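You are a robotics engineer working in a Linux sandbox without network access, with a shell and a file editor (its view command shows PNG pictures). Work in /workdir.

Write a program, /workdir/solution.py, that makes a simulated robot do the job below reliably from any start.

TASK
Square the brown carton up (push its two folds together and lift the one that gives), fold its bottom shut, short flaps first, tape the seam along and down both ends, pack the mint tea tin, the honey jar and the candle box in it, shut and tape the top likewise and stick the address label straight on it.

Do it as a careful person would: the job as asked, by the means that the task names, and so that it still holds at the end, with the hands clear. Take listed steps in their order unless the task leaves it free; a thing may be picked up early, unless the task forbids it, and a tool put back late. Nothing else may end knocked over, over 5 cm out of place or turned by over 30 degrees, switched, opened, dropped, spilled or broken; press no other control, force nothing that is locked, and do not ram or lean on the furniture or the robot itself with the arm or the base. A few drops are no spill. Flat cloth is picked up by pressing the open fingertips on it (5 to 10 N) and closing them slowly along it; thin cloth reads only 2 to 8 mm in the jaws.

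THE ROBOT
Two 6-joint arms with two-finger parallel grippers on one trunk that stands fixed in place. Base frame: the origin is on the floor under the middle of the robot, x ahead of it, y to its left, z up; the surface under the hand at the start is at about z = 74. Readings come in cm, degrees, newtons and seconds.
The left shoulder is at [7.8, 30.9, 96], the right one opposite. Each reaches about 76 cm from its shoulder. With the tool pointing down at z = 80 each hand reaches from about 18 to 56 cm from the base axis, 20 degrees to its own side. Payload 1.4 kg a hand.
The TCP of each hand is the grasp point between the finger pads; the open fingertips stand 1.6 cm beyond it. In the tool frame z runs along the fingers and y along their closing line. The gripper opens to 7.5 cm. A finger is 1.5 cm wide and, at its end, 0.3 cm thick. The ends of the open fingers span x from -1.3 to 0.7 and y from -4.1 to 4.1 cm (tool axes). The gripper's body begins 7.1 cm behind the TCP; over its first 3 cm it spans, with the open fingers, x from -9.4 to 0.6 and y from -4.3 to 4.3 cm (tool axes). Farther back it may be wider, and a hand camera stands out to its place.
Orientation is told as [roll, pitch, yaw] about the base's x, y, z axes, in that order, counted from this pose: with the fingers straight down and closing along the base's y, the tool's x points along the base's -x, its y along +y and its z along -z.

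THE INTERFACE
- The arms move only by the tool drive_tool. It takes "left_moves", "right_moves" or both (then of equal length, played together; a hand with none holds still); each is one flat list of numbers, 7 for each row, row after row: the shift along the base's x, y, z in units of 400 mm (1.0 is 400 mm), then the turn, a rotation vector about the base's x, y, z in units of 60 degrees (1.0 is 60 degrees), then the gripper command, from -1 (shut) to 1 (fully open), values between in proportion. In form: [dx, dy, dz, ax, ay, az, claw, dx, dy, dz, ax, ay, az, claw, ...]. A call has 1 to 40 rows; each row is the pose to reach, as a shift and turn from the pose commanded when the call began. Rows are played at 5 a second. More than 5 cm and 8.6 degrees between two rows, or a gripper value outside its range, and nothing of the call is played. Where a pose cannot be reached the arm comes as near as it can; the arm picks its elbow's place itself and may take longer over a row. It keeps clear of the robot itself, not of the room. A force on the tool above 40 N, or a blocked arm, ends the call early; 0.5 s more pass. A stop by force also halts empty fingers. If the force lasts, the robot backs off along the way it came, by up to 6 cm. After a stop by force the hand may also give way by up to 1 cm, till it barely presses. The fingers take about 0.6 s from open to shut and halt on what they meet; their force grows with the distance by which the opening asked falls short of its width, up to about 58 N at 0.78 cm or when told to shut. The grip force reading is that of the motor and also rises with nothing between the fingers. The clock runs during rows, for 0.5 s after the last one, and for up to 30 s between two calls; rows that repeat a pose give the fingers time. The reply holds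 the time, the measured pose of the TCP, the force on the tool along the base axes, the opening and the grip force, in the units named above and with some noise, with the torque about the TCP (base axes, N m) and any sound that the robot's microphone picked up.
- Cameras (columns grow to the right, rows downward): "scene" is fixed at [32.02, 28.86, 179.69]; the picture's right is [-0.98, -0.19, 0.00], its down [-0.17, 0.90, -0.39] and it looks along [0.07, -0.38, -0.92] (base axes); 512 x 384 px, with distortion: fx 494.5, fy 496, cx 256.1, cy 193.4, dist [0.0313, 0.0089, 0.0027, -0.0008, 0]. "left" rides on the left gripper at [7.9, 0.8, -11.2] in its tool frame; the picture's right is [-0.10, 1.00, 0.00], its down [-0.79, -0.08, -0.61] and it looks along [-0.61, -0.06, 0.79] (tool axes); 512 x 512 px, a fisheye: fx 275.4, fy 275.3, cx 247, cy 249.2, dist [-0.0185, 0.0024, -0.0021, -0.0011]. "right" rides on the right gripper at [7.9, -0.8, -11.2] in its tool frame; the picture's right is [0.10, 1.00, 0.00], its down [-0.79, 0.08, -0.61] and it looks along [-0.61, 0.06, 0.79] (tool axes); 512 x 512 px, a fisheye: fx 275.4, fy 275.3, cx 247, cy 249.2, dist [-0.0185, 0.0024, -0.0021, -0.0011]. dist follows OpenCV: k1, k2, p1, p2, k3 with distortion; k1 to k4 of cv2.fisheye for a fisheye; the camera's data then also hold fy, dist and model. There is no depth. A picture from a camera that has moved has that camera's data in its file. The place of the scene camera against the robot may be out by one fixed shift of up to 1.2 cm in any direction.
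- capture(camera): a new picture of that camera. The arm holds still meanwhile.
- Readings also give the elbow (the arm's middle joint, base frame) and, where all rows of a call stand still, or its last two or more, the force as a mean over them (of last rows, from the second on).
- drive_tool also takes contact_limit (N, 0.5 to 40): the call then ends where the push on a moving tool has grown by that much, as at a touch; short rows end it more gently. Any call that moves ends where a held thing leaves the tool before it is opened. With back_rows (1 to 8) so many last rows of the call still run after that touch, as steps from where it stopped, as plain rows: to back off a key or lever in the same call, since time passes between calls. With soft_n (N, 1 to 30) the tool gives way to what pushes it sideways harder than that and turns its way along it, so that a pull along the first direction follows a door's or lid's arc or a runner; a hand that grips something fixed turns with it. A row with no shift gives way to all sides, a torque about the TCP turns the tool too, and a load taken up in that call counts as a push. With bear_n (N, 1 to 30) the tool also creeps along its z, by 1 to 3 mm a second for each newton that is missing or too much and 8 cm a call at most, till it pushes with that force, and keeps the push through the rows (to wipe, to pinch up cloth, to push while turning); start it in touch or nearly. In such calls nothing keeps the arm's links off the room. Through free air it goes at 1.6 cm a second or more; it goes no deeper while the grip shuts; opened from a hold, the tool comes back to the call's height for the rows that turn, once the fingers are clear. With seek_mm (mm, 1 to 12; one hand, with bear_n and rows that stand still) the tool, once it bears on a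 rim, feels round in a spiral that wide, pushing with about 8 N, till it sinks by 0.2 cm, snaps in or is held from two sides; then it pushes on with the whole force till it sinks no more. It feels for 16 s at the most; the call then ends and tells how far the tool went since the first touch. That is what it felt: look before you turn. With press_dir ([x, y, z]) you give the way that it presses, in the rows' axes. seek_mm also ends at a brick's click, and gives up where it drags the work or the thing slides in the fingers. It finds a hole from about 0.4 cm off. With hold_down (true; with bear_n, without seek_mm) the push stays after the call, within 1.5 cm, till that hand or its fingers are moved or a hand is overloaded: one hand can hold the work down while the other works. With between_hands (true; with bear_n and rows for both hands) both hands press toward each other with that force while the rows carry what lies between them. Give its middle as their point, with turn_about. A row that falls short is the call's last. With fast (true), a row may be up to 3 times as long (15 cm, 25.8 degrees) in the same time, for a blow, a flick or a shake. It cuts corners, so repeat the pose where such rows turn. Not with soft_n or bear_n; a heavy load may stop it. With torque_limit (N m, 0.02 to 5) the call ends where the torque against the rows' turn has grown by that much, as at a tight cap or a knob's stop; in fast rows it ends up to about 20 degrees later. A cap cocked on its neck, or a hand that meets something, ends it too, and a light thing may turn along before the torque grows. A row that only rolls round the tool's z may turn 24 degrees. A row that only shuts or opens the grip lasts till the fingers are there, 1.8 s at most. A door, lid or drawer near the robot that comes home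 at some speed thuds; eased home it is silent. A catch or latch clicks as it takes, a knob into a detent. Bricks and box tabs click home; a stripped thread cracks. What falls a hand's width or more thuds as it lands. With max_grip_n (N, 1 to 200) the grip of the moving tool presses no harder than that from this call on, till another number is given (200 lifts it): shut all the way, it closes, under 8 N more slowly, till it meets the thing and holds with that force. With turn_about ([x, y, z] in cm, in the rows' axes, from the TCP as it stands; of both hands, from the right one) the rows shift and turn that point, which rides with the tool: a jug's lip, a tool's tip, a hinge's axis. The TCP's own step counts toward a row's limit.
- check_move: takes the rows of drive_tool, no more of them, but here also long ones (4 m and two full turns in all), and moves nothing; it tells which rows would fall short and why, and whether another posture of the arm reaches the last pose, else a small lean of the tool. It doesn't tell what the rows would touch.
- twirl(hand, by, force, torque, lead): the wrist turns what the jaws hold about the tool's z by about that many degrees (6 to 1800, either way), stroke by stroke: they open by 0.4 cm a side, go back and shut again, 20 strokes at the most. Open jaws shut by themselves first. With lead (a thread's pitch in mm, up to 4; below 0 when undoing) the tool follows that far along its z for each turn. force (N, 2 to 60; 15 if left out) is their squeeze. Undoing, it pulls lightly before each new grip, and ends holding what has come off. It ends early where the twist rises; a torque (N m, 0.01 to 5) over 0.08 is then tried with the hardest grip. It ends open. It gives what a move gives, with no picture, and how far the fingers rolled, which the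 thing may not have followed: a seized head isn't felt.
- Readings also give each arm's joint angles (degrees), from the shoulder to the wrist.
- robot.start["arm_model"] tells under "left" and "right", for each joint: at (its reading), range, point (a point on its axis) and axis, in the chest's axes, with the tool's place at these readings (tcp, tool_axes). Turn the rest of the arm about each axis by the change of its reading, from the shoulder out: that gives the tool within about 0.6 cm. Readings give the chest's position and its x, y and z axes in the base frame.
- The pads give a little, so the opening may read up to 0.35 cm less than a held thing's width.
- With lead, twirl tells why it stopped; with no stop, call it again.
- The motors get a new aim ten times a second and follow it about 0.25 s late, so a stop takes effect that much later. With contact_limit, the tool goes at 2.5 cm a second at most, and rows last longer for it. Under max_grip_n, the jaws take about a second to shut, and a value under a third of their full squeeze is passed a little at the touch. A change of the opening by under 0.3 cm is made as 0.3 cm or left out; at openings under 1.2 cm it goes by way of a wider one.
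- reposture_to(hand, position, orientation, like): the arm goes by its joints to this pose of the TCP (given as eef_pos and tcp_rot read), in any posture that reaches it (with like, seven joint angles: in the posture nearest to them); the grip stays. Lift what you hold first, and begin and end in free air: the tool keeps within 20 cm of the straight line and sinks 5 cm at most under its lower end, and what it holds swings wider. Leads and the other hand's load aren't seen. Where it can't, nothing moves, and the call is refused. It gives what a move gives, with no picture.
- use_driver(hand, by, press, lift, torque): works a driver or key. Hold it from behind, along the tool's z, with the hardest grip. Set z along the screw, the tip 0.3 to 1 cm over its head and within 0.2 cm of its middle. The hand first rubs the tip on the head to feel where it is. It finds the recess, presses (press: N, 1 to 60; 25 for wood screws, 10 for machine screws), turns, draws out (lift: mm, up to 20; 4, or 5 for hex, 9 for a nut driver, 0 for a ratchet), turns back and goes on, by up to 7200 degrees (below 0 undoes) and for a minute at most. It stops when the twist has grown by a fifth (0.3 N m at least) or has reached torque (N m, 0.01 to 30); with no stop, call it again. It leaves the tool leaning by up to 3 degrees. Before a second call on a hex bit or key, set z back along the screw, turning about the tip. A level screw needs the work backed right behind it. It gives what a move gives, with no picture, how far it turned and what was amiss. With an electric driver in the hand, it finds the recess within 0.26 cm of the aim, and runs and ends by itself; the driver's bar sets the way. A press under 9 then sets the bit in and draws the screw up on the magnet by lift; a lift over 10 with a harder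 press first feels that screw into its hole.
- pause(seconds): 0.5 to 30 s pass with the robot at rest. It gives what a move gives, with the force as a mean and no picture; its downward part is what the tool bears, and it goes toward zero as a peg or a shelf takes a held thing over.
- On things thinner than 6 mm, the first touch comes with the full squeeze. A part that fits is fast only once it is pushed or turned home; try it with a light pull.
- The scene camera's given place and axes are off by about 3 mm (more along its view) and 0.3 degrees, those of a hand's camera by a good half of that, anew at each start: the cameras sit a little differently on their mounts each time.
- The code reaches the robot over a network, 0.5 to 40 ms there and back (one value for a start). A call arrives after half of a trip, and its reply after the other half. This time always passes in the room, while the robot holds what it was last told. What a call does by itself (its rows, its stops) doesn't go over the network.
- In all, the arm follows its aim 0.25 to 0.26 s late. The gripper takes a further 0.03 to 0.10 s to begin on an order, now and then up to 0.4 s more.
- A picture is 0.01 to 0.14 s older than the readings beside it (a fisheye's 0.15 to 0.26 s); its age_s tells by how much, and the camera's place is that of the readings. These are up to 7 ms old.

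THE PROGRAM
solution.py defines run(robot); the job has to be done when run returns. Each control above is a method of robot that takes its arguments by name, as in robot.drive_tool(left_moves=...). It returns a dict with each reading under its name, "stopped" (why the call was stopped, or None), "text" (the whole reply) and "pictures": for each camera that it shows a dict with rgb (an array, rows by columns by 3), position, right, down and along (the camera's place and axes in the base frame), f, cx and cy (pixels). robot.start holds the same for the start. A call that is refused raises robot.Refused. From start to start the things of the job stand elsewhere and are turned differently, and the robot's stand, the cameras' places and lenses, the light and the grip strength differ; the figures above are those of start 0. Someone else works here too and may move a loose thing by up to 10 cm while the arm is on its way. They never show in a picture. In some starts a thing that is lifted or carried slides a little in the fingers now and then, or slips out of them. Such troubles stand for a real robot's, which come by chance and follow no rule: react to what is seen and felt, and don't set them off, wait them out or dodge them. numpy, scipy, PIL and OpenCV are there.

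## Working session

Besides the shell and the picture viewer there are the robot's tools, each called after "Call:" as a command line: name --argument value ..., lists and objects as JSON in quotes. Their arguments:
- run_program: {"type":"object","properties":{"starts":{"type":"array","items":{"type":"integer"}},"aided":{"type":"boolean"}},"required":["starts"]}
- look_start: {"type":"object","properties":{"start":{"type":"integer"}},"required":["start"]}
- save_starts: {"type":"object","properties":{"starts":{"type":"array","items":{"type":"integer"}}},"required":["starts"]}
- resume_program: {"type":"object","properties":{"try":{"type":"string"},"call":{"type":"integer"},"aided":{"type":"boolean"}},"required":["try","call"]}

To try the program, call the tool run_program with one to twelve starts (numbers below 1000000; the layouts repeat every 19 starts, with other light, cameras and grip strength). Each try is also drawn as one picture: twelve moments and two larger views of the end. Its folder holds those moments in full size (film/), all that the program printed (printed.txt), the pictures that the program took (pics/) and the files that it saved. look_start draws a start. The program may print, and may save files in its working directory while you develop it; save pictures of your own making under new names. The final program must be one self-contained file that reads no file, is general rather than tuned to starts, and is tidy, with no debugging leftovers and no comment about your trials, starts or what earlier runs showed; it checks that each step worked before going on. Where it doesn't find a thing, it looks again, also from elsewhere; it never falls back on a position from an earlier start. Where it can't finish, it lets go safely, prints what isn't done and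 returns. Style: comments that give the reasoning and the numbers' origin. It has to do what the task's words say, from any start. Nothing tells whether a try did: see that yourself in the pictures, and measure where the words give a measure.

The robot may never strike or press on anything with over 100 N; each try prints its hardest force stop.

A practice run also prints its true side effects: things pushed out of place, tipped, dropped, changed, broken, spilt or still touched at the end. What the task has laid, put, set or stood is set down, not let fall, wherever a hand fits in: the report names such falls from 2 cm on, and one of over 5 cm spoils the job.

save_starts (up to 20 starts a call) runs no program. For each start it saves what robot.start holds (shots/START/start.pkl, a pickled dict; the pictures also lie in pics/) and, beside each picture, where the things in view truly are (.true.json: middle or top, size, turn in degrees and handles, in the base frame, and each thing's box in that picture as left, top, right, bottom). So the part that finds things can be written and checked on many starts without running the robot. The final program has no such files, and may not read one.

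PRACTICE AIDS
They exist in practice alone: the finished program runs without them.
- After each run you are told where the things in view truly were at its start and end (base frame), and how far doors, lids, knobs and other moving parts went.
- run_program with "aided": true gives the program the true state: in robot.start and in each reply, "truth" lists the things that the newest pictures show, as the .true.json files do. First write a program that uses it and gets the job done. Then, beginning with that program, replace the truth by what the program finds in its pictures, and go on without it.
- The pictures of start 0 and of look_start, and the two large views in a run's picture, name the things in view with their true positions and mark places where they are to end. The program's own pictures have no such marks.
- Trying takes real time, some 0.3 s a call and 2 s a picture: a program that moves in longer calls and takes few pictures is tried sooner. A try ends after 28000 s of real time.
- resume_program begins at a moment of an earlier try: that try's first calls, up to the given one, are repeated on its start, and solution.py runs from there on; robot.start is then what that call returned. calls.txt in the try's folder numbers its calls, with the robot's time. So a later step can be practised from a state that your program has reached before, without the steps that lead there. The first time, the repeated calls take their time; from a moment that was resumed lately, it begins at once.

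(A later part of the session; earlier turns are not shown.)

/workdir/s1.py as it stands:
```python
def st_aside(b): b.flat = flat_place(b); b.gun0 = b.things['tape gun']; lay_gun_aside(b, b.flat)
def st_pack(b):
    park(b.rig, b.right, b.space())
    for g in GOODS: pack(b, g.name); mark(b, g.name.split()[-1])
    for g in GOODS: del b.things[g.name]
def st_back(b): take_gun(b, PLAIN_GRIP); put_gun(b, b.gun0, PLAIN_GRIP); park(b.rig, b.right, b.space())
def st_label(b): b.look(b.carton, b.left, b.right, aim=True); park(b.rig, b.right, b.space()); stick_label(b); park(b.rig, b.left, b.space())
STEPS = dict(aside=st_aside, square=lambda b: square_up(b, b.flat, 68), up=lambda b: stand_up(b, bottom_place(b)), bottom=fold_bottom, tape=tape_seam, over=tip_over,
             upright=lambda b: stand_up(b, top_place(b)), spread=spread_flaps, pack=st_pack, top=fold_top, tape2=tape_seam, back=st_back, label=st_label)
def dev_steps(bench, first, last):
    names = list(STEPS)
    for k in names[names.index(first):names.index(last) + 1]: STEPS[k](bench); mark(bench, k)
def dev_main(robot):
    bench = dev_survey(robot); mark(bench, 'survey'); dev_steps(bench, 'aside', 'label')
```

```bash
cd /workdir; ls; wc -l p/*.py; cat p/i_square.py
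```

```text
a.txt
b.txt
ba.py
ba2.py
ba3.py
ba4.py
ba5.py
build.py
cal
cal.py
data.py
dry.py
e1.py
e2.py
ed.py
fake.py
fitf.py
fitm.py
last.sh
lay.py
lg.sh
lo.sh
mont.py
over.py
p
pics
plot.py
runs
s1.py
short.sh
shots
sol.py
solution.py
src
start0
statics.py
t.py
t1.py
t2.py
t3.py
t4.py
v
x1.py
zoom.py
   217 p/a_base.py
   259 p/b_robot.py
   276 p/c_plan.py
    92 p/d_calib.py
   166 p/e_things.py
   153 p/f_see.py
   154 p/g_bench.py
    58 p/h_gun.py
   190 p/i_square.py
   104 p/j_flaps.py
    97 p/k_tape.py
    93 p/l_pack.py
    68 p/m_label.py
    11 p/n_run.py
    70 p/z_dev.py
  2008 total
# ---------------------------------------------------------------- squaring the carton up

def flat_place(bench):
    """Where the flat carton leaves room for a leaning hand at each fold, and far enough out to be taken by a flap."""
    flat = bench.carton
    outline = rectangle(0, 0, 0, LENGTH + WIDTH, HEIGHT + 2 * FLAP, 4)[:, 0]
    hands = grid([-26.5, -23, 21], [-6, -2, 2, 6], [5])
    wish = (np.clip(flat.x, 39, 43), np.clip(flat.y, -26, -20), np.clip(flat.yaw, -90, -78))
    gun = bench.things.pop(GUN.name)
    place = bench.best_place(flat, wish, (2, 4, 6), np.vstack([balls(outline, 1.5), balls(hands, 3.5)]))
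    bench.note(gun)
    return place


def fold_points(carton, skew, roll):
    """Fingertip points: under the lower left crease, and beside the upper right one.

    skew is the right wall's angle to the table, and roll that of the lower wall, which turns about the crease between them.
    """
    R = rz(carton.yaw)
    crease = vec(carton.x, carton.y, TABLE) + R @ X * (LENGTH - WIDTH * cos(carton.skew)) / 2
    return (crease + R @ ry(roll) @ vec(-LENGTH - 0.25, 0, 0.1),
            crease + R @ vec(0.45 + WIDTH * cos(skew), 0, max(0.25, WIDTH * sin(skew) - 1.7)))


def square_up(bench, place, roll):
    """Slides the carton to this place between the fingers, pushes it open and bends its creases on by roll degrees.

    Card springs back by a third, so the creases have to be held at about 140 degrees to stay square. Pushing the upper
    wall that far would tip the carton over; instead the right wall is held and the left end lifted over toward it.
    """
    rig, left, right = bench.rig, bench.left, bench.right
    carton = bench.carton
    held = max(72, carton.skew)
    # The stages, at keys 0 to 5: as it lies, at its new place, open, half rolled over, rolled over, back on the table.
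    skews, rolls = (carton.skew, carton.skew, held, held, held, 92), (0, 0, 0, roll / 2, roll, 0)

    def state(key):
        share, now = min(key, 1), bench.carton
        moved = replace(now, **{name: getattr(now, name) * (1 - share) + getattr(place, name) * share for name in ('x', 'y', 'yaw')})
        return moved, np.interp(key, range(6), skews), np.interp(key, range(6), rolls)

    def rotations(across):
        """The fingers' flat side toward the fold, with a lean from across(key)."""
        def choose(key):
            along, out, flip = grid(range(-45, 46, 5), across(key), (0, 180)).T
            return rz(state(key)[0].yaw) @ rx(along) @ ry(out) @ rz(90 + flip) @ DOWN
        return choose

    # The left finger has to lean out by more than its own wedge, or it pins the fold to the table.
    choices = {left: rotations(lambda key: -vec(*{0: (4, 10, 16, 22, 28), 3: (28, 35, 42), 4: (28, 35, 42, 49), 5: (41,)}.get(key, (28,)))),
               right: rotations(lambda key: (12,) if key else (4, 12))}
    paths = {right: lambda key: fold_points(*state(key))[1], left: lambda key: fold_points(*state(key))[0]}
    things = Space(BODY + boxes_of(bench.others('carton')), [TABLE_TOP])
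    poses = {}

    def pose(arm, key, out=0.0, up=0.0, squeeze=0.0):
        p, R = poses[arm](key)
        inward = rz(state(key)[0].yaw) @ X * arm.side
        return p - inward * out + Z * up, R, inward * squeeze - Z * (arm is left and state(key)[2] == 0) * squeeze / 8

    def hover(_):
        poses.update(plan_tips(rig, paths, range(6), lambda arm, key: things, choices, stiff=6))
        return {arm: pose(arm, 0, out=1, up=6)[:2] for arm in paths}

    def go(keys, squeezes=0, **options):
        rig.follow({arm: [pose(arm, key, squeeze=push) for key, push in np.broadcast(keys, squeezes)] for arm in paths}, **options)

    def key_of(skew):
        return np.interp(skew, skews[1:3], (1, 2))

    bench.approach('carton', hover, gap=0, least=0.25)
    rig.follow({arm: [pose(arm, 0, out=1, up=1.5), pose(arm, 0, out=1, up=0.3), pose(arm, 0, up=0.1)] for arm in paths})
    if carton.skew < 15:
        go(0, (2, 4, 6))
        go(np.linspace(0, 1, 9), 6, step=0.7)
        # The folds give at about 25 N. The right finger then takes its fold up with it by friction.
        go(1, (8, 11, 14, 17))
        for up, push in zip(np.linspace(0.3, 1.8, 6), (20, 23, 26, 28, 29, 29)):
            rig.follow({left: [pose(left, 1, squeeze=push)], right: [pose(right, 1, up=up, squeeze=push)]})
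    else:
        go(np.linspace(0, 1, 5), 2)
    for angles in np.array_split(np.linspace(max(16, carton.skew), held, 16), 4):
        go(key_of(angles), np.interp(angles, (16, 22, 30, 45, 60, 72), (25, 17, 11, 6, 3.5, 2)))
    go(np.linspace(2, 4, 25), 1.5, step=1.5, hold=50)
    go(np.linspace(4, 5, 25), 0.5, step=1.5, hold=2)
    rig.move(right, pose(right, 5, out=4, up=1))
    rig.move(left, pose(left, 5, out=1.5, up=0.5), pose(left, 5, out=1.5, up=9), step=1.5)
    middle = fold_points(*state(5))[0] + rz(place.yaw) @ X * (LENGTH / 2 + 0.25)
    return bench.look(replace(place, x=middle[0], y=middle[1], skew=90), left, right, aim=True, skew=25)


# ---------------------------------------------------------------- turning it over

def best_hand(bench, cost, low, high, what):
    """The arm and the parameters with the least cost(arm, rows of parameters)."""
    plans = {arm: search(lambda x: cost(arm, x), low, high, 800, 3) for arm in bench.rig.arms}
    arm = min(plans, key=lambda arm: plans[arm][1])
    cost(arm, plans[arm][0][None]); print('  hand', what, arm.name, plans[arm][0], '%.0f' % plans[arm][1])  # DEV
    if plans[arm][1] > 100:
        raise Trouble(f'neither hand can {what}')
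    return arm, plans[arm][0]


def stand_up(bench, place):
    """Takes the lying carton by its upper long flap and stands it at this place with that end up."""
    rig, plan = bench.rig, []

    def pinch(lying, x, share):
        """x: offset along the flap, the hand's turn in the flap's plane, a half turn, grip depth, the flap's bend at first and last.

        The bends spare the wrist its extremes: the flap is lifted at first, and leans in at last.
        """
        turn = 90 * share
        centre = lying.at() * (1 - share) + place.at() * share
        centre[2] = TABLE + (lying.at()[2] - TABLE) * cos(turn) + (place.at()[2] - TABLE) * sin(turn)
        R = rz(lying.yaw * (1 - share) + place.yaw * share) @ rx(90 - turn)
        flap = R @ rx(x[..., 5] * share - x[..., 4] * (1 - share))
        return (centre + R @ vec(0, WIDTH / 2, HEIGHT / 2) + apply(flap, point_of(x[..., 0], 0, FLAP - x[..., 3])),
                flap @ ry(x[..., 1]) @ rz(180 * (x[..., 2] > 0)) @ DOWN)

    def hover(lying):
        def cost(arm, x):
            space = bench.space('carton').beside(rig.other(arm))
            total = norm(x[:, [0, 1, 4, 5]] / (3, 20, 12, 6)) ** 2 + 2 * (3.5 - x[:, 3])
            stages = [(0, 0, 0, lying), (0, 0, 3, lying), (1, 0, 0, place), (1, 0, 2.5, place)]
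            for share, up, back, work in stages + [(share, 4, 0, None) for share in (0.25, 0.5, 0.75, 1)]:
                p, R = backed(pinch(lying, x, share), back and back + x[:, 3:4])
                total = posture_cost(arm, p + up * Z, R, 4, space.plus(work=work.boxes() if work else ()), total, 1.5, keep=100)
            return total

        plan[:] = arm, x = best_hand(bench, cost, (-5, -40, -1, 2, 8, 0), (5, 40, 1, 3.5, 35, 15), 'stand the carton up')
        return {arm: backed(pinch(lying, x, 0), 3 + x[3])}

    for arm in rig.arms:
        park(rig, arm, bench.space())
    lying = bench.approach('carton', hover, gap=4.5)
    arm, x = plan
    rig.move(arm, backed(pinch(lying, x, 0), 2.5 + x[3]), pinch(lying, x, 0))
    rig.jaws(arm, 0, max_grip_n=25)
    if arm.gap < 0.15:
        raise Trouble("the fingers missed the carton's flap")
    carry = [pinch(lying, x, share) for share in np.linspace(0, 1, 10)]
    rig.move(arm, *[(p + Z * min(4, 2 + i), R) for i, (p, R) in enumerate(carry)], step=1.5)
    rig.settle(arm)
    rig.move(arm, carry[-1], step=0.6, hold=2)
    rig.jaws(arm, 3)
    rig.move(arm, backed(carry[-1], 2.5 + x[3]), step=1.5)
    return bench.look(replace(place, skew=lying.skew), *rig.arms, aim=True, skew=6)


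def tip_over(bench):
    """Tips the carton off its open flaps and onto its far wall, by pressing on its taped bottom near that edge.

    At about 30 degrees the flaps slip back on the table, so it lies down almost in place.
    """
    rig, plan = bench.rig, []

    def press(carton, x, angle):
        """x: offset along the edge, the hand's lean along the edge and across it, and a half turn.

        The fingers' flat side faces the way it falls, and guides it down.
        """
        lever = rx(-angle) @ vec(0, -1.3, HEIGHT + FLAP + 0.1)
        point = carton.at(0, WIDTH / 2 + 0.2, -HEIGHT / 2 - FLAP) + (lever + x[..., :1] * X) @ carton.R.T
        R = carton.R @ rx(x[..., 2] * angle / 35) @ ry(x[..., 1]) @ rz(180 * (x[..., 3] > 0)) @ DOWN
        return *tip_at(point, R), carton.R @ unit(lever) * (angle / 12 - 5)

    def hover(carton):
        def cost(arm, x):
            space = bench.space('carton').beside(rig.other(arm))
            total = norm(x[:, :3] / (2, 30, 5)) ** 2
            for angle, up in ((0, 0), (0, 3), (18, 0), (35, 0), (35, 5)):
                pose = raised(press(carton, x, angle), up)
                total = posture_cost(arm, *pose, 0, space.plus(work=() if angle else carton.boxes()), total, 1.5, keep=100)
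            return total

        plan[:] = arm, x = best_hand(bench, cost, (-5, -45, -10, -1), (5, 45, 25, 1), 'tip the carton over')
        return {arm: raised(press(carton, x, 0), 3)}

    for arm in rig.arms:
        park(rig, arm, bench.space())
    carton = bench.approach('carton', hover, gap=0)
    arm, x = plan
    rig.move(arm, raised(press(carton, x, 0), 2))
    rig.settle(arm)
    rig.move(arm, press(carton, x, 0)[:2], *[press(carton, x, angle) for angle in range(36)], hold=10)
    rig.move(arm, raised(press(carton, x, 35), 5), step=0.6)
    x, y, _ = carton.at(0, 8, 0)
    return bench.look(Carton(x, y, carton.yaw, under=90, lying=True), *rig.arms, aim=True, skew=6)
```

```bash
cd /workdir; cat p/b_robot.py; cat p/s1.py
```

```text
# ---------------------------------------------------------------- arms

# The joints are springs. These stiffnesses (N m/rad) and the friction in Arm.lead are fitted to the difference
# between commanded and measured joint angles; the gears' give (degrees per N m) and play to the cameras' places.
STIFFNESS = vec(80, 80, 80, 10, 10, 10)
GIVE = vec(0, 0.045, 0.08, 0.53, 0.9, 0)
PLAY = vec(0.14, 0.04, 0, 0.04, 0.08, 0.17)
TRIM_LIMIT = vec(4, 4, 4, 12, 12, 8)      # degrees of extra lead, about 12 N at the fingertips
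NO_FORCE = np.zeros(3)


class Arm:
    """One arm. Joint angles are always those that it reports; poses are where the tool truly is."""

    def __init__(self, name, reply):
        self.name, self.side = name, 1 if name == 'left' else -1
        self.offsets, self.shift = np.zeros(6), np.zeros(3)       # of the joints' zeros and of the whole arm
        self.eye_shift, self.eye_turn = np.zeros(3), np.eye(3)    # of the camera on its mount
        self.let_go()
        self.read(reply)
        self.rest()
        self.grip = self.gap

    def let_go(self):
        self.held = np.zeros((0, 4))      # balls (x, y, z, radius) that fill what it carries, in the tool frame
        self.load = (0, np.zeros(3))      # that thing's weight and centre of mass

    def read(self, reply):
        angles = Rotation.from_euler('xyz', reply[self.name + '_tcp_rot'], degrees=True)
        self.reading = vec(*reply[self.name + '_eef_pos']), angles.as_matrix() @ DOWN
        # Both are rounded, so their mean is finer than either. The third of the seven joints never moves.
        self.q = (inverse(self.side, *self.reading) + np.delete(reply[self.name + '_joint angles'], 2)) / 2
        self.gap = reply[self.name + '_finger_gap']

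    def rest(self):
        """Takes the place where the arm stands as its aim, as the robot does after a stop."""
        self.command, self.aim = self.reading, self.q.copy()
        self.heading, self.trim = np.zeros(6), np.zeros(6)

    def true(self, q):
        return q + self.offsets + GIVE * weight_torques(q + self.offsets)

    def pose_at(self, q):
        p, R = forward(self.side, self.true(q))
        return p + self.shift, R

    @property
    def pose(self):
        return self.pose_at(self.q)

    @property
    def goal(self):
        return self.pose_at(self.aim)

    @property
    def tip(self):
        p, R = self.pose
        return p + R @ TIP

    @property
    def lag(self):
        """How far the fingertips stand from their aim: the surest sign of contact on these soft arms."""
        p, R = self.goal
        return self.tip - p - R @ TIP

    def margin(self, q):
        """Degrees to the nearest joint limit, which binds the true and the reported angle, or to a stretched elbow."""
        low, high = q + np.minimum(self.offsets, 0), q + np.maximum(self.offsets, 0)
        return np.minimum(np.minimum(low - Q_MIN, Q_MAX - high).min(-1) - 1.5, low[..., 2] - 34)

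    def solve(self, p, R):
        q = inverse(self.side, p - self.shift, R)
        q = q - GIVE * weight_torques(q) - self.offsets
        return q, self.margin(q)

    def lead(self, q, heading, push):
        """How far the command must lie beyond q for the arm to get there and push with this force (and torque)."""
        p, R, joints, axes = chain(self.side, q + self.offsets)

        def torques(point, force):
            return vec(*[np.cross(point - joint, force) @ axis for joint, axis in zip(joints, axes)]) / 100

        wanted = torques(p, push[:3]) + torques(p + R @ self.load[1], Z * self.load[0])
        if len(push) == 6:
            wanted += np.array(axes) @ push[3:] / 100
        # Friction grows with the weight that a joint bears.
        borne = weight_torques(q + self.offsets)
        friction = vec(0.3, 0.25, 0.3, 0.5, 0.58, 0.55) + vec(0, 0.11, 0.11, 0.4, 1.2, 0) * abs(borne)
        return np.degrees(wanted / STIFFNESS) + heading * friction + vec(0, 0, -0.2, 0, 0, 0) + self.trim


class Rig:
    """The robot's controls in terms of true poses and of forces."""

    def __init__(self, robot):
        self.robot = robot
        self.left, self.right = self.arms = Arm('left', robot.start), Arm('right', robot.start)
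        self.scene_shift, self.scene_turn = np.zeros(3), np.eye(3)
        self.heard = ''

    def other(self, arm):
        return self.right if arm is self.left else self.left

    def capture(self, name):
        return Camera(name, self.robot.capture(camera=name)['pictures'][name], self)

    def play(self, rows, **options):
        """Runs {arm: [(joint angles, force), ...]}, all lists equally long."""
        commands = {}
        for arm, own in rows.items():
            before, heading, commands[arm] = arm.aim, arm.heading, []
            for q, push in own:
                # Friction turns round as soon as a joint has gone a tenth of a degree the other way.
                heading = np.clip(heading + (q - before) / 0.1, -1, 1)
                ahead = np.clip(q + arm.lead(q, heading, push), Q_MIN + 0.3, Q_MAX - 0.3)
                commands[arm].append((forward(arm.side, ahead), q, heading))
                before = q
        # The lead may stretch a row beyond the 5 cm and 8.6 degrees that are allowed.
        sequence, last = [], {arm: arm.command for arm in rows}
        for row in zip(*commands.values()):
            row = dict(zip(rows, row))
            count = max(steps_between(last[arm], row[arm][0], 4.9, 8.4) for arm in rows)
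            parts = {arm: between(last[arm], row[arm][0], count) for arm in rows}
            sequence += [{arm: (parts[arm][i], *row[arm][1:]) for arm in rows} for i in range(count)]
            last = {arm: row[arm][0] for arm in rows}
        for i in range(0, len(sequence), 40):
            self.drive(sequence[i:i + 40], options)

    def drive(self, part, options):
        moves = {}
        for arm in part[0]:
            p0, R0 = arm.command
            poses = [row[arm][0] for row in part]
            moves[arm.name + '_moves'] = [float(v) for p, R in poses
                                          for v in (*(p - p0) / 40, *rotvec(R @ R0.T) / 60, arm.grip / 3.75 - 1)]
        try:
            reply = self.robot.drive_tool(**moves, **options)
        except self.robot.Refused as refusal:
            raise Stopped(str(refusal))
        for arm in self.arms:
            arm.read(reply)
        lines = reply['text'].split('\n')
        self.heard += ' '.join(line for line in lines if line.startswith('heard'))
        why = reply['stopped'] or ' '.join(line for line in lines if 'out of reach' in line or 'would meet' in line)
        for arm in part[0]:
            arm.command, arm.aim, arm.heading = part[-1][arm]
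            if why:
                arm.rest()
        if why:
            raise Stopped(why)

    def follow(self, paths, step=1.0, hold=0, steer=(), **options):
        """Takes each arm in {arm: [(position, rotation[, force]), ...]} through its poses, in straight lines.

        Arms in steer make up for their lag every third row, and so overcome a resistance that isn't known.
        """
        rows, last = {arm: [] for arm in paths}, {arm: arm.goal for arm in paths}
        for poses in zip(*paths.values()):
            count = max(steps_between(last[arm], pose, step, min(3 * step + 1.5, 7)) for arm, pose in zip(paths, poses))
            for arm, pose in zip(paths, poses):
                for p, R in between(last[arm], pose, count):
                    q, margin = arm.solve(p, R)
                    if margin < -1:
                        raise Trouble(f'the {arm.name} arm cannot reach {p.round()}')
                    rows[arm].append((q, pose[2] if len(pose) > 2 else NO_FORCE))
                last[arm] = pose
        rows = {arm: own + own[-1:] * hold for arm, own in rows.items()}
        total = len(next(iter(rows.values())))
        chunk = 3 if steer else total
        for i in range(0, total, chunk):
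            self.play({arm: own[i:i + chunk] for arm, own in rows.items()}, **options)
            for arm in steer:
                arm.trim = np.clip(arm.trim + 0.8 * (arm.aim - arm.q), -TRIM_LIMIT, TRIM_LIMIT)

    def move(self, arm, *poses, **options):
        self.follow({arm: poses}, **options)

    def shift(self, arm, by, **options):
        p, R = arm.goal
        self.move(arm, (p + by, R), **options)

    def settle(self, arm):
        """Works off the few millimetres by which an arm comes to rest beside its aim."""
        for _ in range(3):
            if norm(arm.lag) < 0.15:
                break
            arm.trim = np.clip(arm.trim + 0.8 * (arm.aim - arm.q), -TRIM_LIMIT, TRIM_LIMIT)
            self.move(arm, arm.goal, hold=1)

    def jaws(self, arm, gap, **options):
        arm.grip = float(np.clip(gap, 0, 7.5))
        self.move(arm, arm.goal, hold=6 if gap == 0 else 3, **options)


# ---------------------------------------------------------------- cameras

# What the shut gripper covers of its own camera's picture, and the fisheye's image circle.
GRIPPER_OUTLINE = np.array([(245, 200), (272, 243), (316, 298), (330, 335), (388, 338), (388, 422), (338, 457), (338, 512),
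                            (156, 512), (156, 457), (104, 422), (104, 338), (162, 335), (176, 295), (218, 243)])
HAND_MASK = cv2.fillPoly(cv2.circle(np.zeros((512, 512), np.uint8), (247, 249), 292, 255, -1), [GRIPPER_OUTLINE], 0)


class Camera:
    """One picture with the lens and the place that it was taken from."""

    def __init__(self, name, data, rig):
        self.name, self.rgb = name, data['rgb']
        self.focal, self.centre = vec(data['f'], data.get('fy', data['f'])), vec(data['cx'], data['cy'])
        self.lens, self.fisheye = vec(*data.get('dist', [0] * 5)), data.get('model') == 'fisheye'
        u, _, vt = np.linalg.svd(np.column_stack([data['right'], data['down'], data['along']]))
        self.given = vec(*data['position']), u @ vt
        self.postures = {arm.name: (arm.q - PLAY * arm.heading, arm.gap) for arm in rig.arms}
        self.mask = HAND_MASK if self.fisheye else np.full(self.rgb.shape[:2], 255, np.uint8)
        for arm in rig.arms:
            if arm.name == name:
                p, R = arm.reading
                self.given = (self.given[0] - p) @ R, R.T @ self.given[1]
        self.place(rig)

    def place(self, rig):
        """Sets the camera's true pose from the rig's calibration."""
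        if self.name == 'scene':
            self.p, self.R = self.given[0] + rig.scene_shift, rig.scene_turn @ self.given[1]
        else:
            arm = getattr(rig, self.name)
            p, R = arm.pose_at(self.postures[self.name][0])
            self.p, self.R = p + R @ (self.given[0] + arm.eye_shift), R @ arm.eye_turn @ self.given[1]

    def distort(self, x, y):
        k = self.lens
        r2 = x * x + y * y
        gain = 1 + r2 * (k[0] + r2 * (k[1] + r2 * k[4]))
        return np.stack([x * gain + 2 * k[2] * x * y + k[3] * (r2 + 2 * x * x), y * gain + k[2] * (r2 + 2 * y * y) + 2 * k[3] * x * y], -1)

    def stretch(self, angle):
        k, a2 = self.lens, angle * angle
        return 1 + a2 * (k[0] + a2 * (k[1] + a2 * (k[2] + a2 * k[3])))

    def project(self, points):
        c = (points - self.p) @ self.R
        if self.fisheye:
            r = np.hypot(c[..., 0], c[..., 1]) + 1e-9
            angle = np.minimum(np.arctan2(r, c[..., 2]), 1.4)
            return c[..., :2] * (angle * self.stretch(angle) / r)[..., None] * self.focal + self.centre
        depth = np.maximum(c[..., 2], 1)
        return self.distort(np.clip(c[..., 0] / depth, -2, 2), np.clip(c[..., 1] / depth, -2, 2)) * self.focal + self.centre

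    def rays(self, pixels):
        """Unit vectors toward these pixels, in the camera's axes."""
        seen = (pixels - self.centre) / self.focal
        if self.fisheye:
            r = angle = norm(seen) + 1e-9
            for _ in range(6):
                angle = r / self.stretch(angle)
            return np.c_[seen * (np.sin(angle) / r)[:, None], np.cos(angle)]
        ideal = seen
        for _ in range(6):
            ideal = ideal + seen - self.distort(*ideal.T)
        return unit(np.c_[ideal, np.ones(len(ideal))])cat: p/s1.py: No such file or directory
```

```bash
cd /workdir; cat s1.py; cat x1.py; cat p/z_dev.py; cat lo.sh; cat p/n_run.py
```

```text
def st_aside(b): b.flat = flat_place(b); b.gun0 = b.things['tape gun']; lay_gun_aside(b, b.flat)
def st_pack(b):
    park(b.rig, b.right, b.space())
    for g in GOODS: pack(b, g.name); mark(b, g.name.split()[-1])
    for g in GOODS: del b.things[g.name]
def st_back(b): take_gun(b, PLAIN_GRIP); put_gun(b, b.gun0, PLAIN_GRIP); park(b.rig, b.right, b.space())
def st_label(b): b.look(b.carton, b.left, b.right, aim=True); park(b.rig, b.right, b.space()); stick_label(b); park(b.rig, b.left, b.space())
STEPS = dict(aside=st_aside, square=lambda b: square_up(b, b.flat, 68), up=lambda b: stand_up(b, bottom_place(b)), bottom=fold_bottom, tape=tape_seam, over=tip_over,
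             upright=lambda b: stand_up(b, top_place(b)), spread=spread_flaps, pack=st_pack, top=fold_top, tape2=tape_seam, back=st_back, label=st_label)
def dev_steps(bench, first, last):
    names = list(STEPS)
    for k in names[names.index(first):names.index(last) + 1]: STEPS[k](bench); mark(bench, k)
def dev_main(robot):
    bench = dev_survey(robot); mark(bench, 'survey'); dev_steps(bench, 'aside', 'label')
def dev_main(robot):
    bench, n, Dev.truth = load('/workdir/runs/081_start12/state_aside.pkl', robot); Dev.n = n; rig = bench.rig; L, Rr = rig.arms
    carton = replace(bench.flat, y=bench.flat.y); yaw = carton.yaw; U = rz(yaw) @ X
    pl, pr = fold_points(carton, carton.skew, 0)
    def pose(arm, lean, up=0., out=0., F=0., down=0., along=0):
        Rs = [rz(yaw) @ rx(along) @ ry(-lean * arm.side) @ rz(90 + f) @ DOWN for f in (0, 180)]
        pt = (pl if arm is L else pr) + Z * up - U * arm.side * out
        R = max(Rs, key=lambda R: arm.solve(*tip_at(pt, R))[1])
        return *tip_at(pt, R), U * arm.side * F - Z * down
    def go(ll, rl, up, F, lup=0., down=3, **k):
        rig.follow({L: [pose(L, ll, lup, F=F, down=down)], Rr: [pose(Rr, rl, up, F=F)]}, **k)
        T = Dev.fresh; th = T['left wall']['now'] if 'left wall' in T else 180 - T['back wall']['now']
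        lean = lambda a: math.degrees(math.asin(a.pose[1][:, 2] @ U * a.side))
        print(f'>> ll {ll} ({lean(L):.0f}) rl {rl} ({lean(Rr):.0f}) up {up} F {F} ({norm(vec(*Dev.reply["left_force"])):.0f} {norm(vec(*Dev.reply["right_force"])):.0f}) Fz {Dev.reply["left_force"][2]:.0f} th {th:.1f} tilt {T.get("brown carton", {}).get("tilt")}')
    def grab(ll, rl):
        rig.follow({L: [pose(L, ll, 1.5, 1), pose(L, ll, 0.3, 1), pose(L, ll, 0.1)], Rr: [pose(Rr, rl, 1.5, 1), pose(Rr, rl, 0.3, 1), pose(Rr, rl, 0.1)]})
        rig.follow({L: [pose(L, ll, F=F, down=min(3, F / 3)) for F in range(2, 24, 3)], Rr: [pose(Rr, rl, F=F) for F in range(2, 24, 3)]})
    def drop(ll, rl):
        rig.follow({L: [pose(L, ll, F=F, down=min(3, F / 3)) for F in range(24, -1, -3)] + [pose(L, ll, 1.5, 1)], Rr: [pose(Rr, rl, F=F) for F in range(24, -1, -3)] + [pose(Rr, rl, 1.5, 1)]})
    for a in rig.arms: a.read(robot.start); a.rest(); a.grip = 0
    grab(28, 12); go(28, 12, 2, 24)
    for rl in range(15, 37, 3): go(28, rl, 2, 24)
    for rl in range(30, 11, -6): go(28, rl, 2, 24)
    for ll in range(31, 47, 3): go(ll, 12, 2, 24)
    for ll in range(40, 15, -4): go(ll, 12, 2, 24)
    drop(16, 12)
    for ll, rl in ((40, 12), (40, 24), (34, 12)):
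        grab(ll, rl); go(ll, rl, 2, 24); go(ll, rl, 2, 28); drop(ll, rl)
# ---------------------------------------------------------------- DEV ONLY
import pickle, sys, time, contextlib, traceback, os
np.set_printoptions(precision=1, suppress=True, linewidth=200)
class Dev:
    n = 0; truth = {}; fresh = {}; pics = []; calls = 0
def note_truth(reply):
    Dev.fresh = {t['name'].replace('brown carton ', ''): t for t in reply.get('truth', [])}; Dev.truth.update(Dev.fresh)
def fmt(v, d=1): return ' '.join(f'{x:.{d}f}' for x in v)
def flaps_text():
    T = Dev.fresh; sh = lambda k: ''.join(w[0].upper() if w == 'back' else w[0] for w in k.split()[:2])
    out = [f"{sh(k)}={t['now']:.0f}" for k, t in sorted(T.items(), key=lambda k: k[0].split()[1:]) if 'now' in t and 'flap' in k and abs(t['now']) > 1.5 and not ('bottom' in k and abs(t['now'] - 90) < 0.5)]
    for k in ('left wall', 'right wall', 'back wall'):
        if k in T: out.append('th=%.0f' % (T[k]['now'] if k[0] != 'b' else 180 - T[k]['now'])); break
    if 'brown carton' in T: t = T['brown carton']; out.append(f"{fmt(t['centre'])} y{t['yaw']:.0f} t{t['tilt']}")
    return ' '.join(out)
class Spy:
    def __init__(s, robot): s.r = robot; s.start = robot.start; s.Refused = robot.Refused; note_truth(robot.start)
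    def __getattr__(s, k):
        def call(**kw):
            r = getattr(s.r, k)(**kw); Dev.n += 1; note_truth(r); Dev.reply = r; return r
        return call
_drive, _capture = Rig.drive, Rig.capture
def drive(self, part, options):
    try: _drive(self, part, options)
    finally:
        extra = [l for l in Dev.reply['text'].split('\n') if not l.startswith(('clock', 'left_', 'right_', 'chest', 'left joints', 'right joints'))]
        print(f'[{Dev.n}]', ' | '.join(f"{a.name[0]} {fmt(a.goal[0] + a.goal[1] @ TIP)} e {fmt(a.lag)} F {fmt(Dev.reply[a.name + '_force'], 0)}" + (f' gap {a.gap}' if abs(a.gap - a.grip) > 0.15 else '') for a in part[0]), '|', flaps_text(), *(['!!', Dev.reply['stopped'], *extra] if extra or Dev.reply['stopped'] else []))
def capture(self, name):
    c = _capture(self, name); c.truth = dict(Dev.truth); c.fresh = set(Dev.fresh); c.n = Dev.n; Dev.pics.append(c); return c
Rig.drive, Rig.capture = drive, capture
class Pickler(pickle.Pickler):
    def persistent_id(s, o):
        if isinstance(o, Spy): return 'robot'
        if isinstance(o, type) and o.__name__ in globals() and globals()[o.__name__] is o and o.__module__ == __name__: return 'class:' + o.__name__
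def save(obj, path):
    with open(path, 'wb') as f: Pickler(f).dump(obj)
def load(path, robot=None):
    with open(path, 'rb') as f:
        u = pickle.Unpickler(f); u.persistent_load = lambda k: robot if k == 'robot' else globals()[k[6:]]; return u.load()
TRUE = {'mint tea tin': ('mint tea tin', 0, 90), 'honey jar': ('honey jar', 0, 1e-3), 'candle box': ('candle box', 0, 180), 'tray': ('gift tray', 0, 180), 'label': ('address label', 90, 360), 'tape gun': ('red tape gun', 0, 360)}
def true_carton(T):
    for a, b in (('left wall', 'right wall'), ('brown carton', 'back wall')):
        if a in T and b in T and 'brown carton' in T: return (vec(*T[a]['centre']) + T[b]['centre']) / 2, T['brown carton']['yaw']
def error_of(t, T):
    if t.name == 'carton':
        c = true_carton(T)
        if c: return vec(*(t.at() - c[0]), wrap(t.yaw - c[1], 180))
    elif t.name in TRUE and TRUE[t.name][0] in T:
        k, dy, period = TRUE[t.name]; return vec(t.x - T[k]['centre'][0], t.y - T[k]['centre'][1], 0, wrap(t.yaw - T[k]['yaw'] - dy, period))
def report(bench, model, found, score):
    e = error_of(found, Dev.truth); g = getattr(bench, 'gauge', 0)
    print('  LOOK', found.name, fmt((found.x, found.y, found.yaw)), ('skew %.0f' % found.skew if found.name == 'carton' else ''), 'moved', fmt((found.x - model.x, found.y - model.y, found.yaw - model.yaw)), 'score %.2f' % score, 'err', '?' if e is None else fmt(e - g))
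    for c in Dev.pics[-len(bench.views):]: c.found = found
def mark(bench, name):
    views, bench.views = bench.views, []; save((bench, Dev.n, Dev.truth), f'state_{name}.pkl'); bench.views = views
    print('MARK', name, 'call', Dev.n, 'cpu %.0f' % time.process_time(), 'clock', Dev.reply.get('clock') if isinstance(Dev.reply, dict) else '')
def dev_survey(robot):
    rig = Rig(robot); cameras = calibration_views(rig); fit_rig(rig, cameras); bench = Bench(rig)
    bench.find_all(cameras + bench.survey_pictures())
    E = {k: error_of(t, Dev.truth) for k, t in bench.things.items()}; E = {k: e for k, e in E.items() if e is not None}
    bench.gauge = np.median(list(E.values()), 0) * (1, 1, 0, 0) if E else 0
    print('gauge', bench.gauge, *[f'| {k[:3]} {fmt(e - bench.gauge)}' for k, e in E.items()])
    return bench
def run(robot):
    t = time.time()
    with open('out.txt', 'w', buffering=1) as f, contextlib.redirect_stdout(f):
        try: dev_main(Spy(robot))
        except Exception: traceback.print_exc(file=f); sys.stderr.write('EXC\n')
    for c in Dev.pics: c.rgb = c.mask = None
    save(Dev.pics, 'pics.pkl'); print('wall', round(time.time() - t), 'cpu', round(time.process_time()))
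#!/bin/bash
# lo.sh RUN START [FROM] [TO]: the log from/to a pattern
python3 - "$@" <<'PY'
import sys,re,glob,os
r,s=sys.argv[1:3]; L=open(glob.glob(f'/workdir/runs/{int(r):03d}_start{s}/out.txt')[0]).read().splitlines()
a=sys.argv[3] if len(sys.argv)>3 else 'MARK survey'; i=next((k for k,l in enumerate(L) if a in l),0); L=L[i:]
if len(sys.argv)>4: j=next((k for k,l in enumerate(L) if sys.argv[4] in l and k),len(L)); L=L[:j+1]
out=[]; tb=[]
for l in L:
    if l.startswith('  File'): tb.append(l.split()[-1]); continue
    if l.startswith('Traceback') or (tb and l.startswith('    ')): continue
    if tb: l=l+' '+'>'.join(tb[2:]); tb=[]
    l=re.sub(r'      m -?\d+ c -?[\d.]+','',l) if not os.environ.get('M') else l
    if os.environ.get('Q') and l.startswith('[') and '!!' not in l: continue
    out.append(l[:int(os.environ.get('W',190))])
print('\n'.join(out[-int(os.environ.get('N',200)):]))
PY
# ---------------------------------------------------------------- the job

def bottom_place(bench):
    # Behind the carton there has to be room for it to be tipped over.
    behind = np.vstack([balls(grid([-11, -4, 4, 11], [14], [0.1]), 2), balls(grid([-11, -4, 4, 11], [19], [13]), 2)])
    return work_place(bench, Carton(0, 0, 0), (36, -21, -58), (3, 3, 4), behind)


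def top_place(bench):
    # The flaps are spread over the goods' heads, but must leave the hand a way to them.
    return work_place(bench, Carton(0, 0, 0, under=90), (38, -12, -74), (3, 2, 10), balls(rectangle(0, 0, 8, LENGTH + 6, WIDTH + 6, 4)[:, 0], 3))
```

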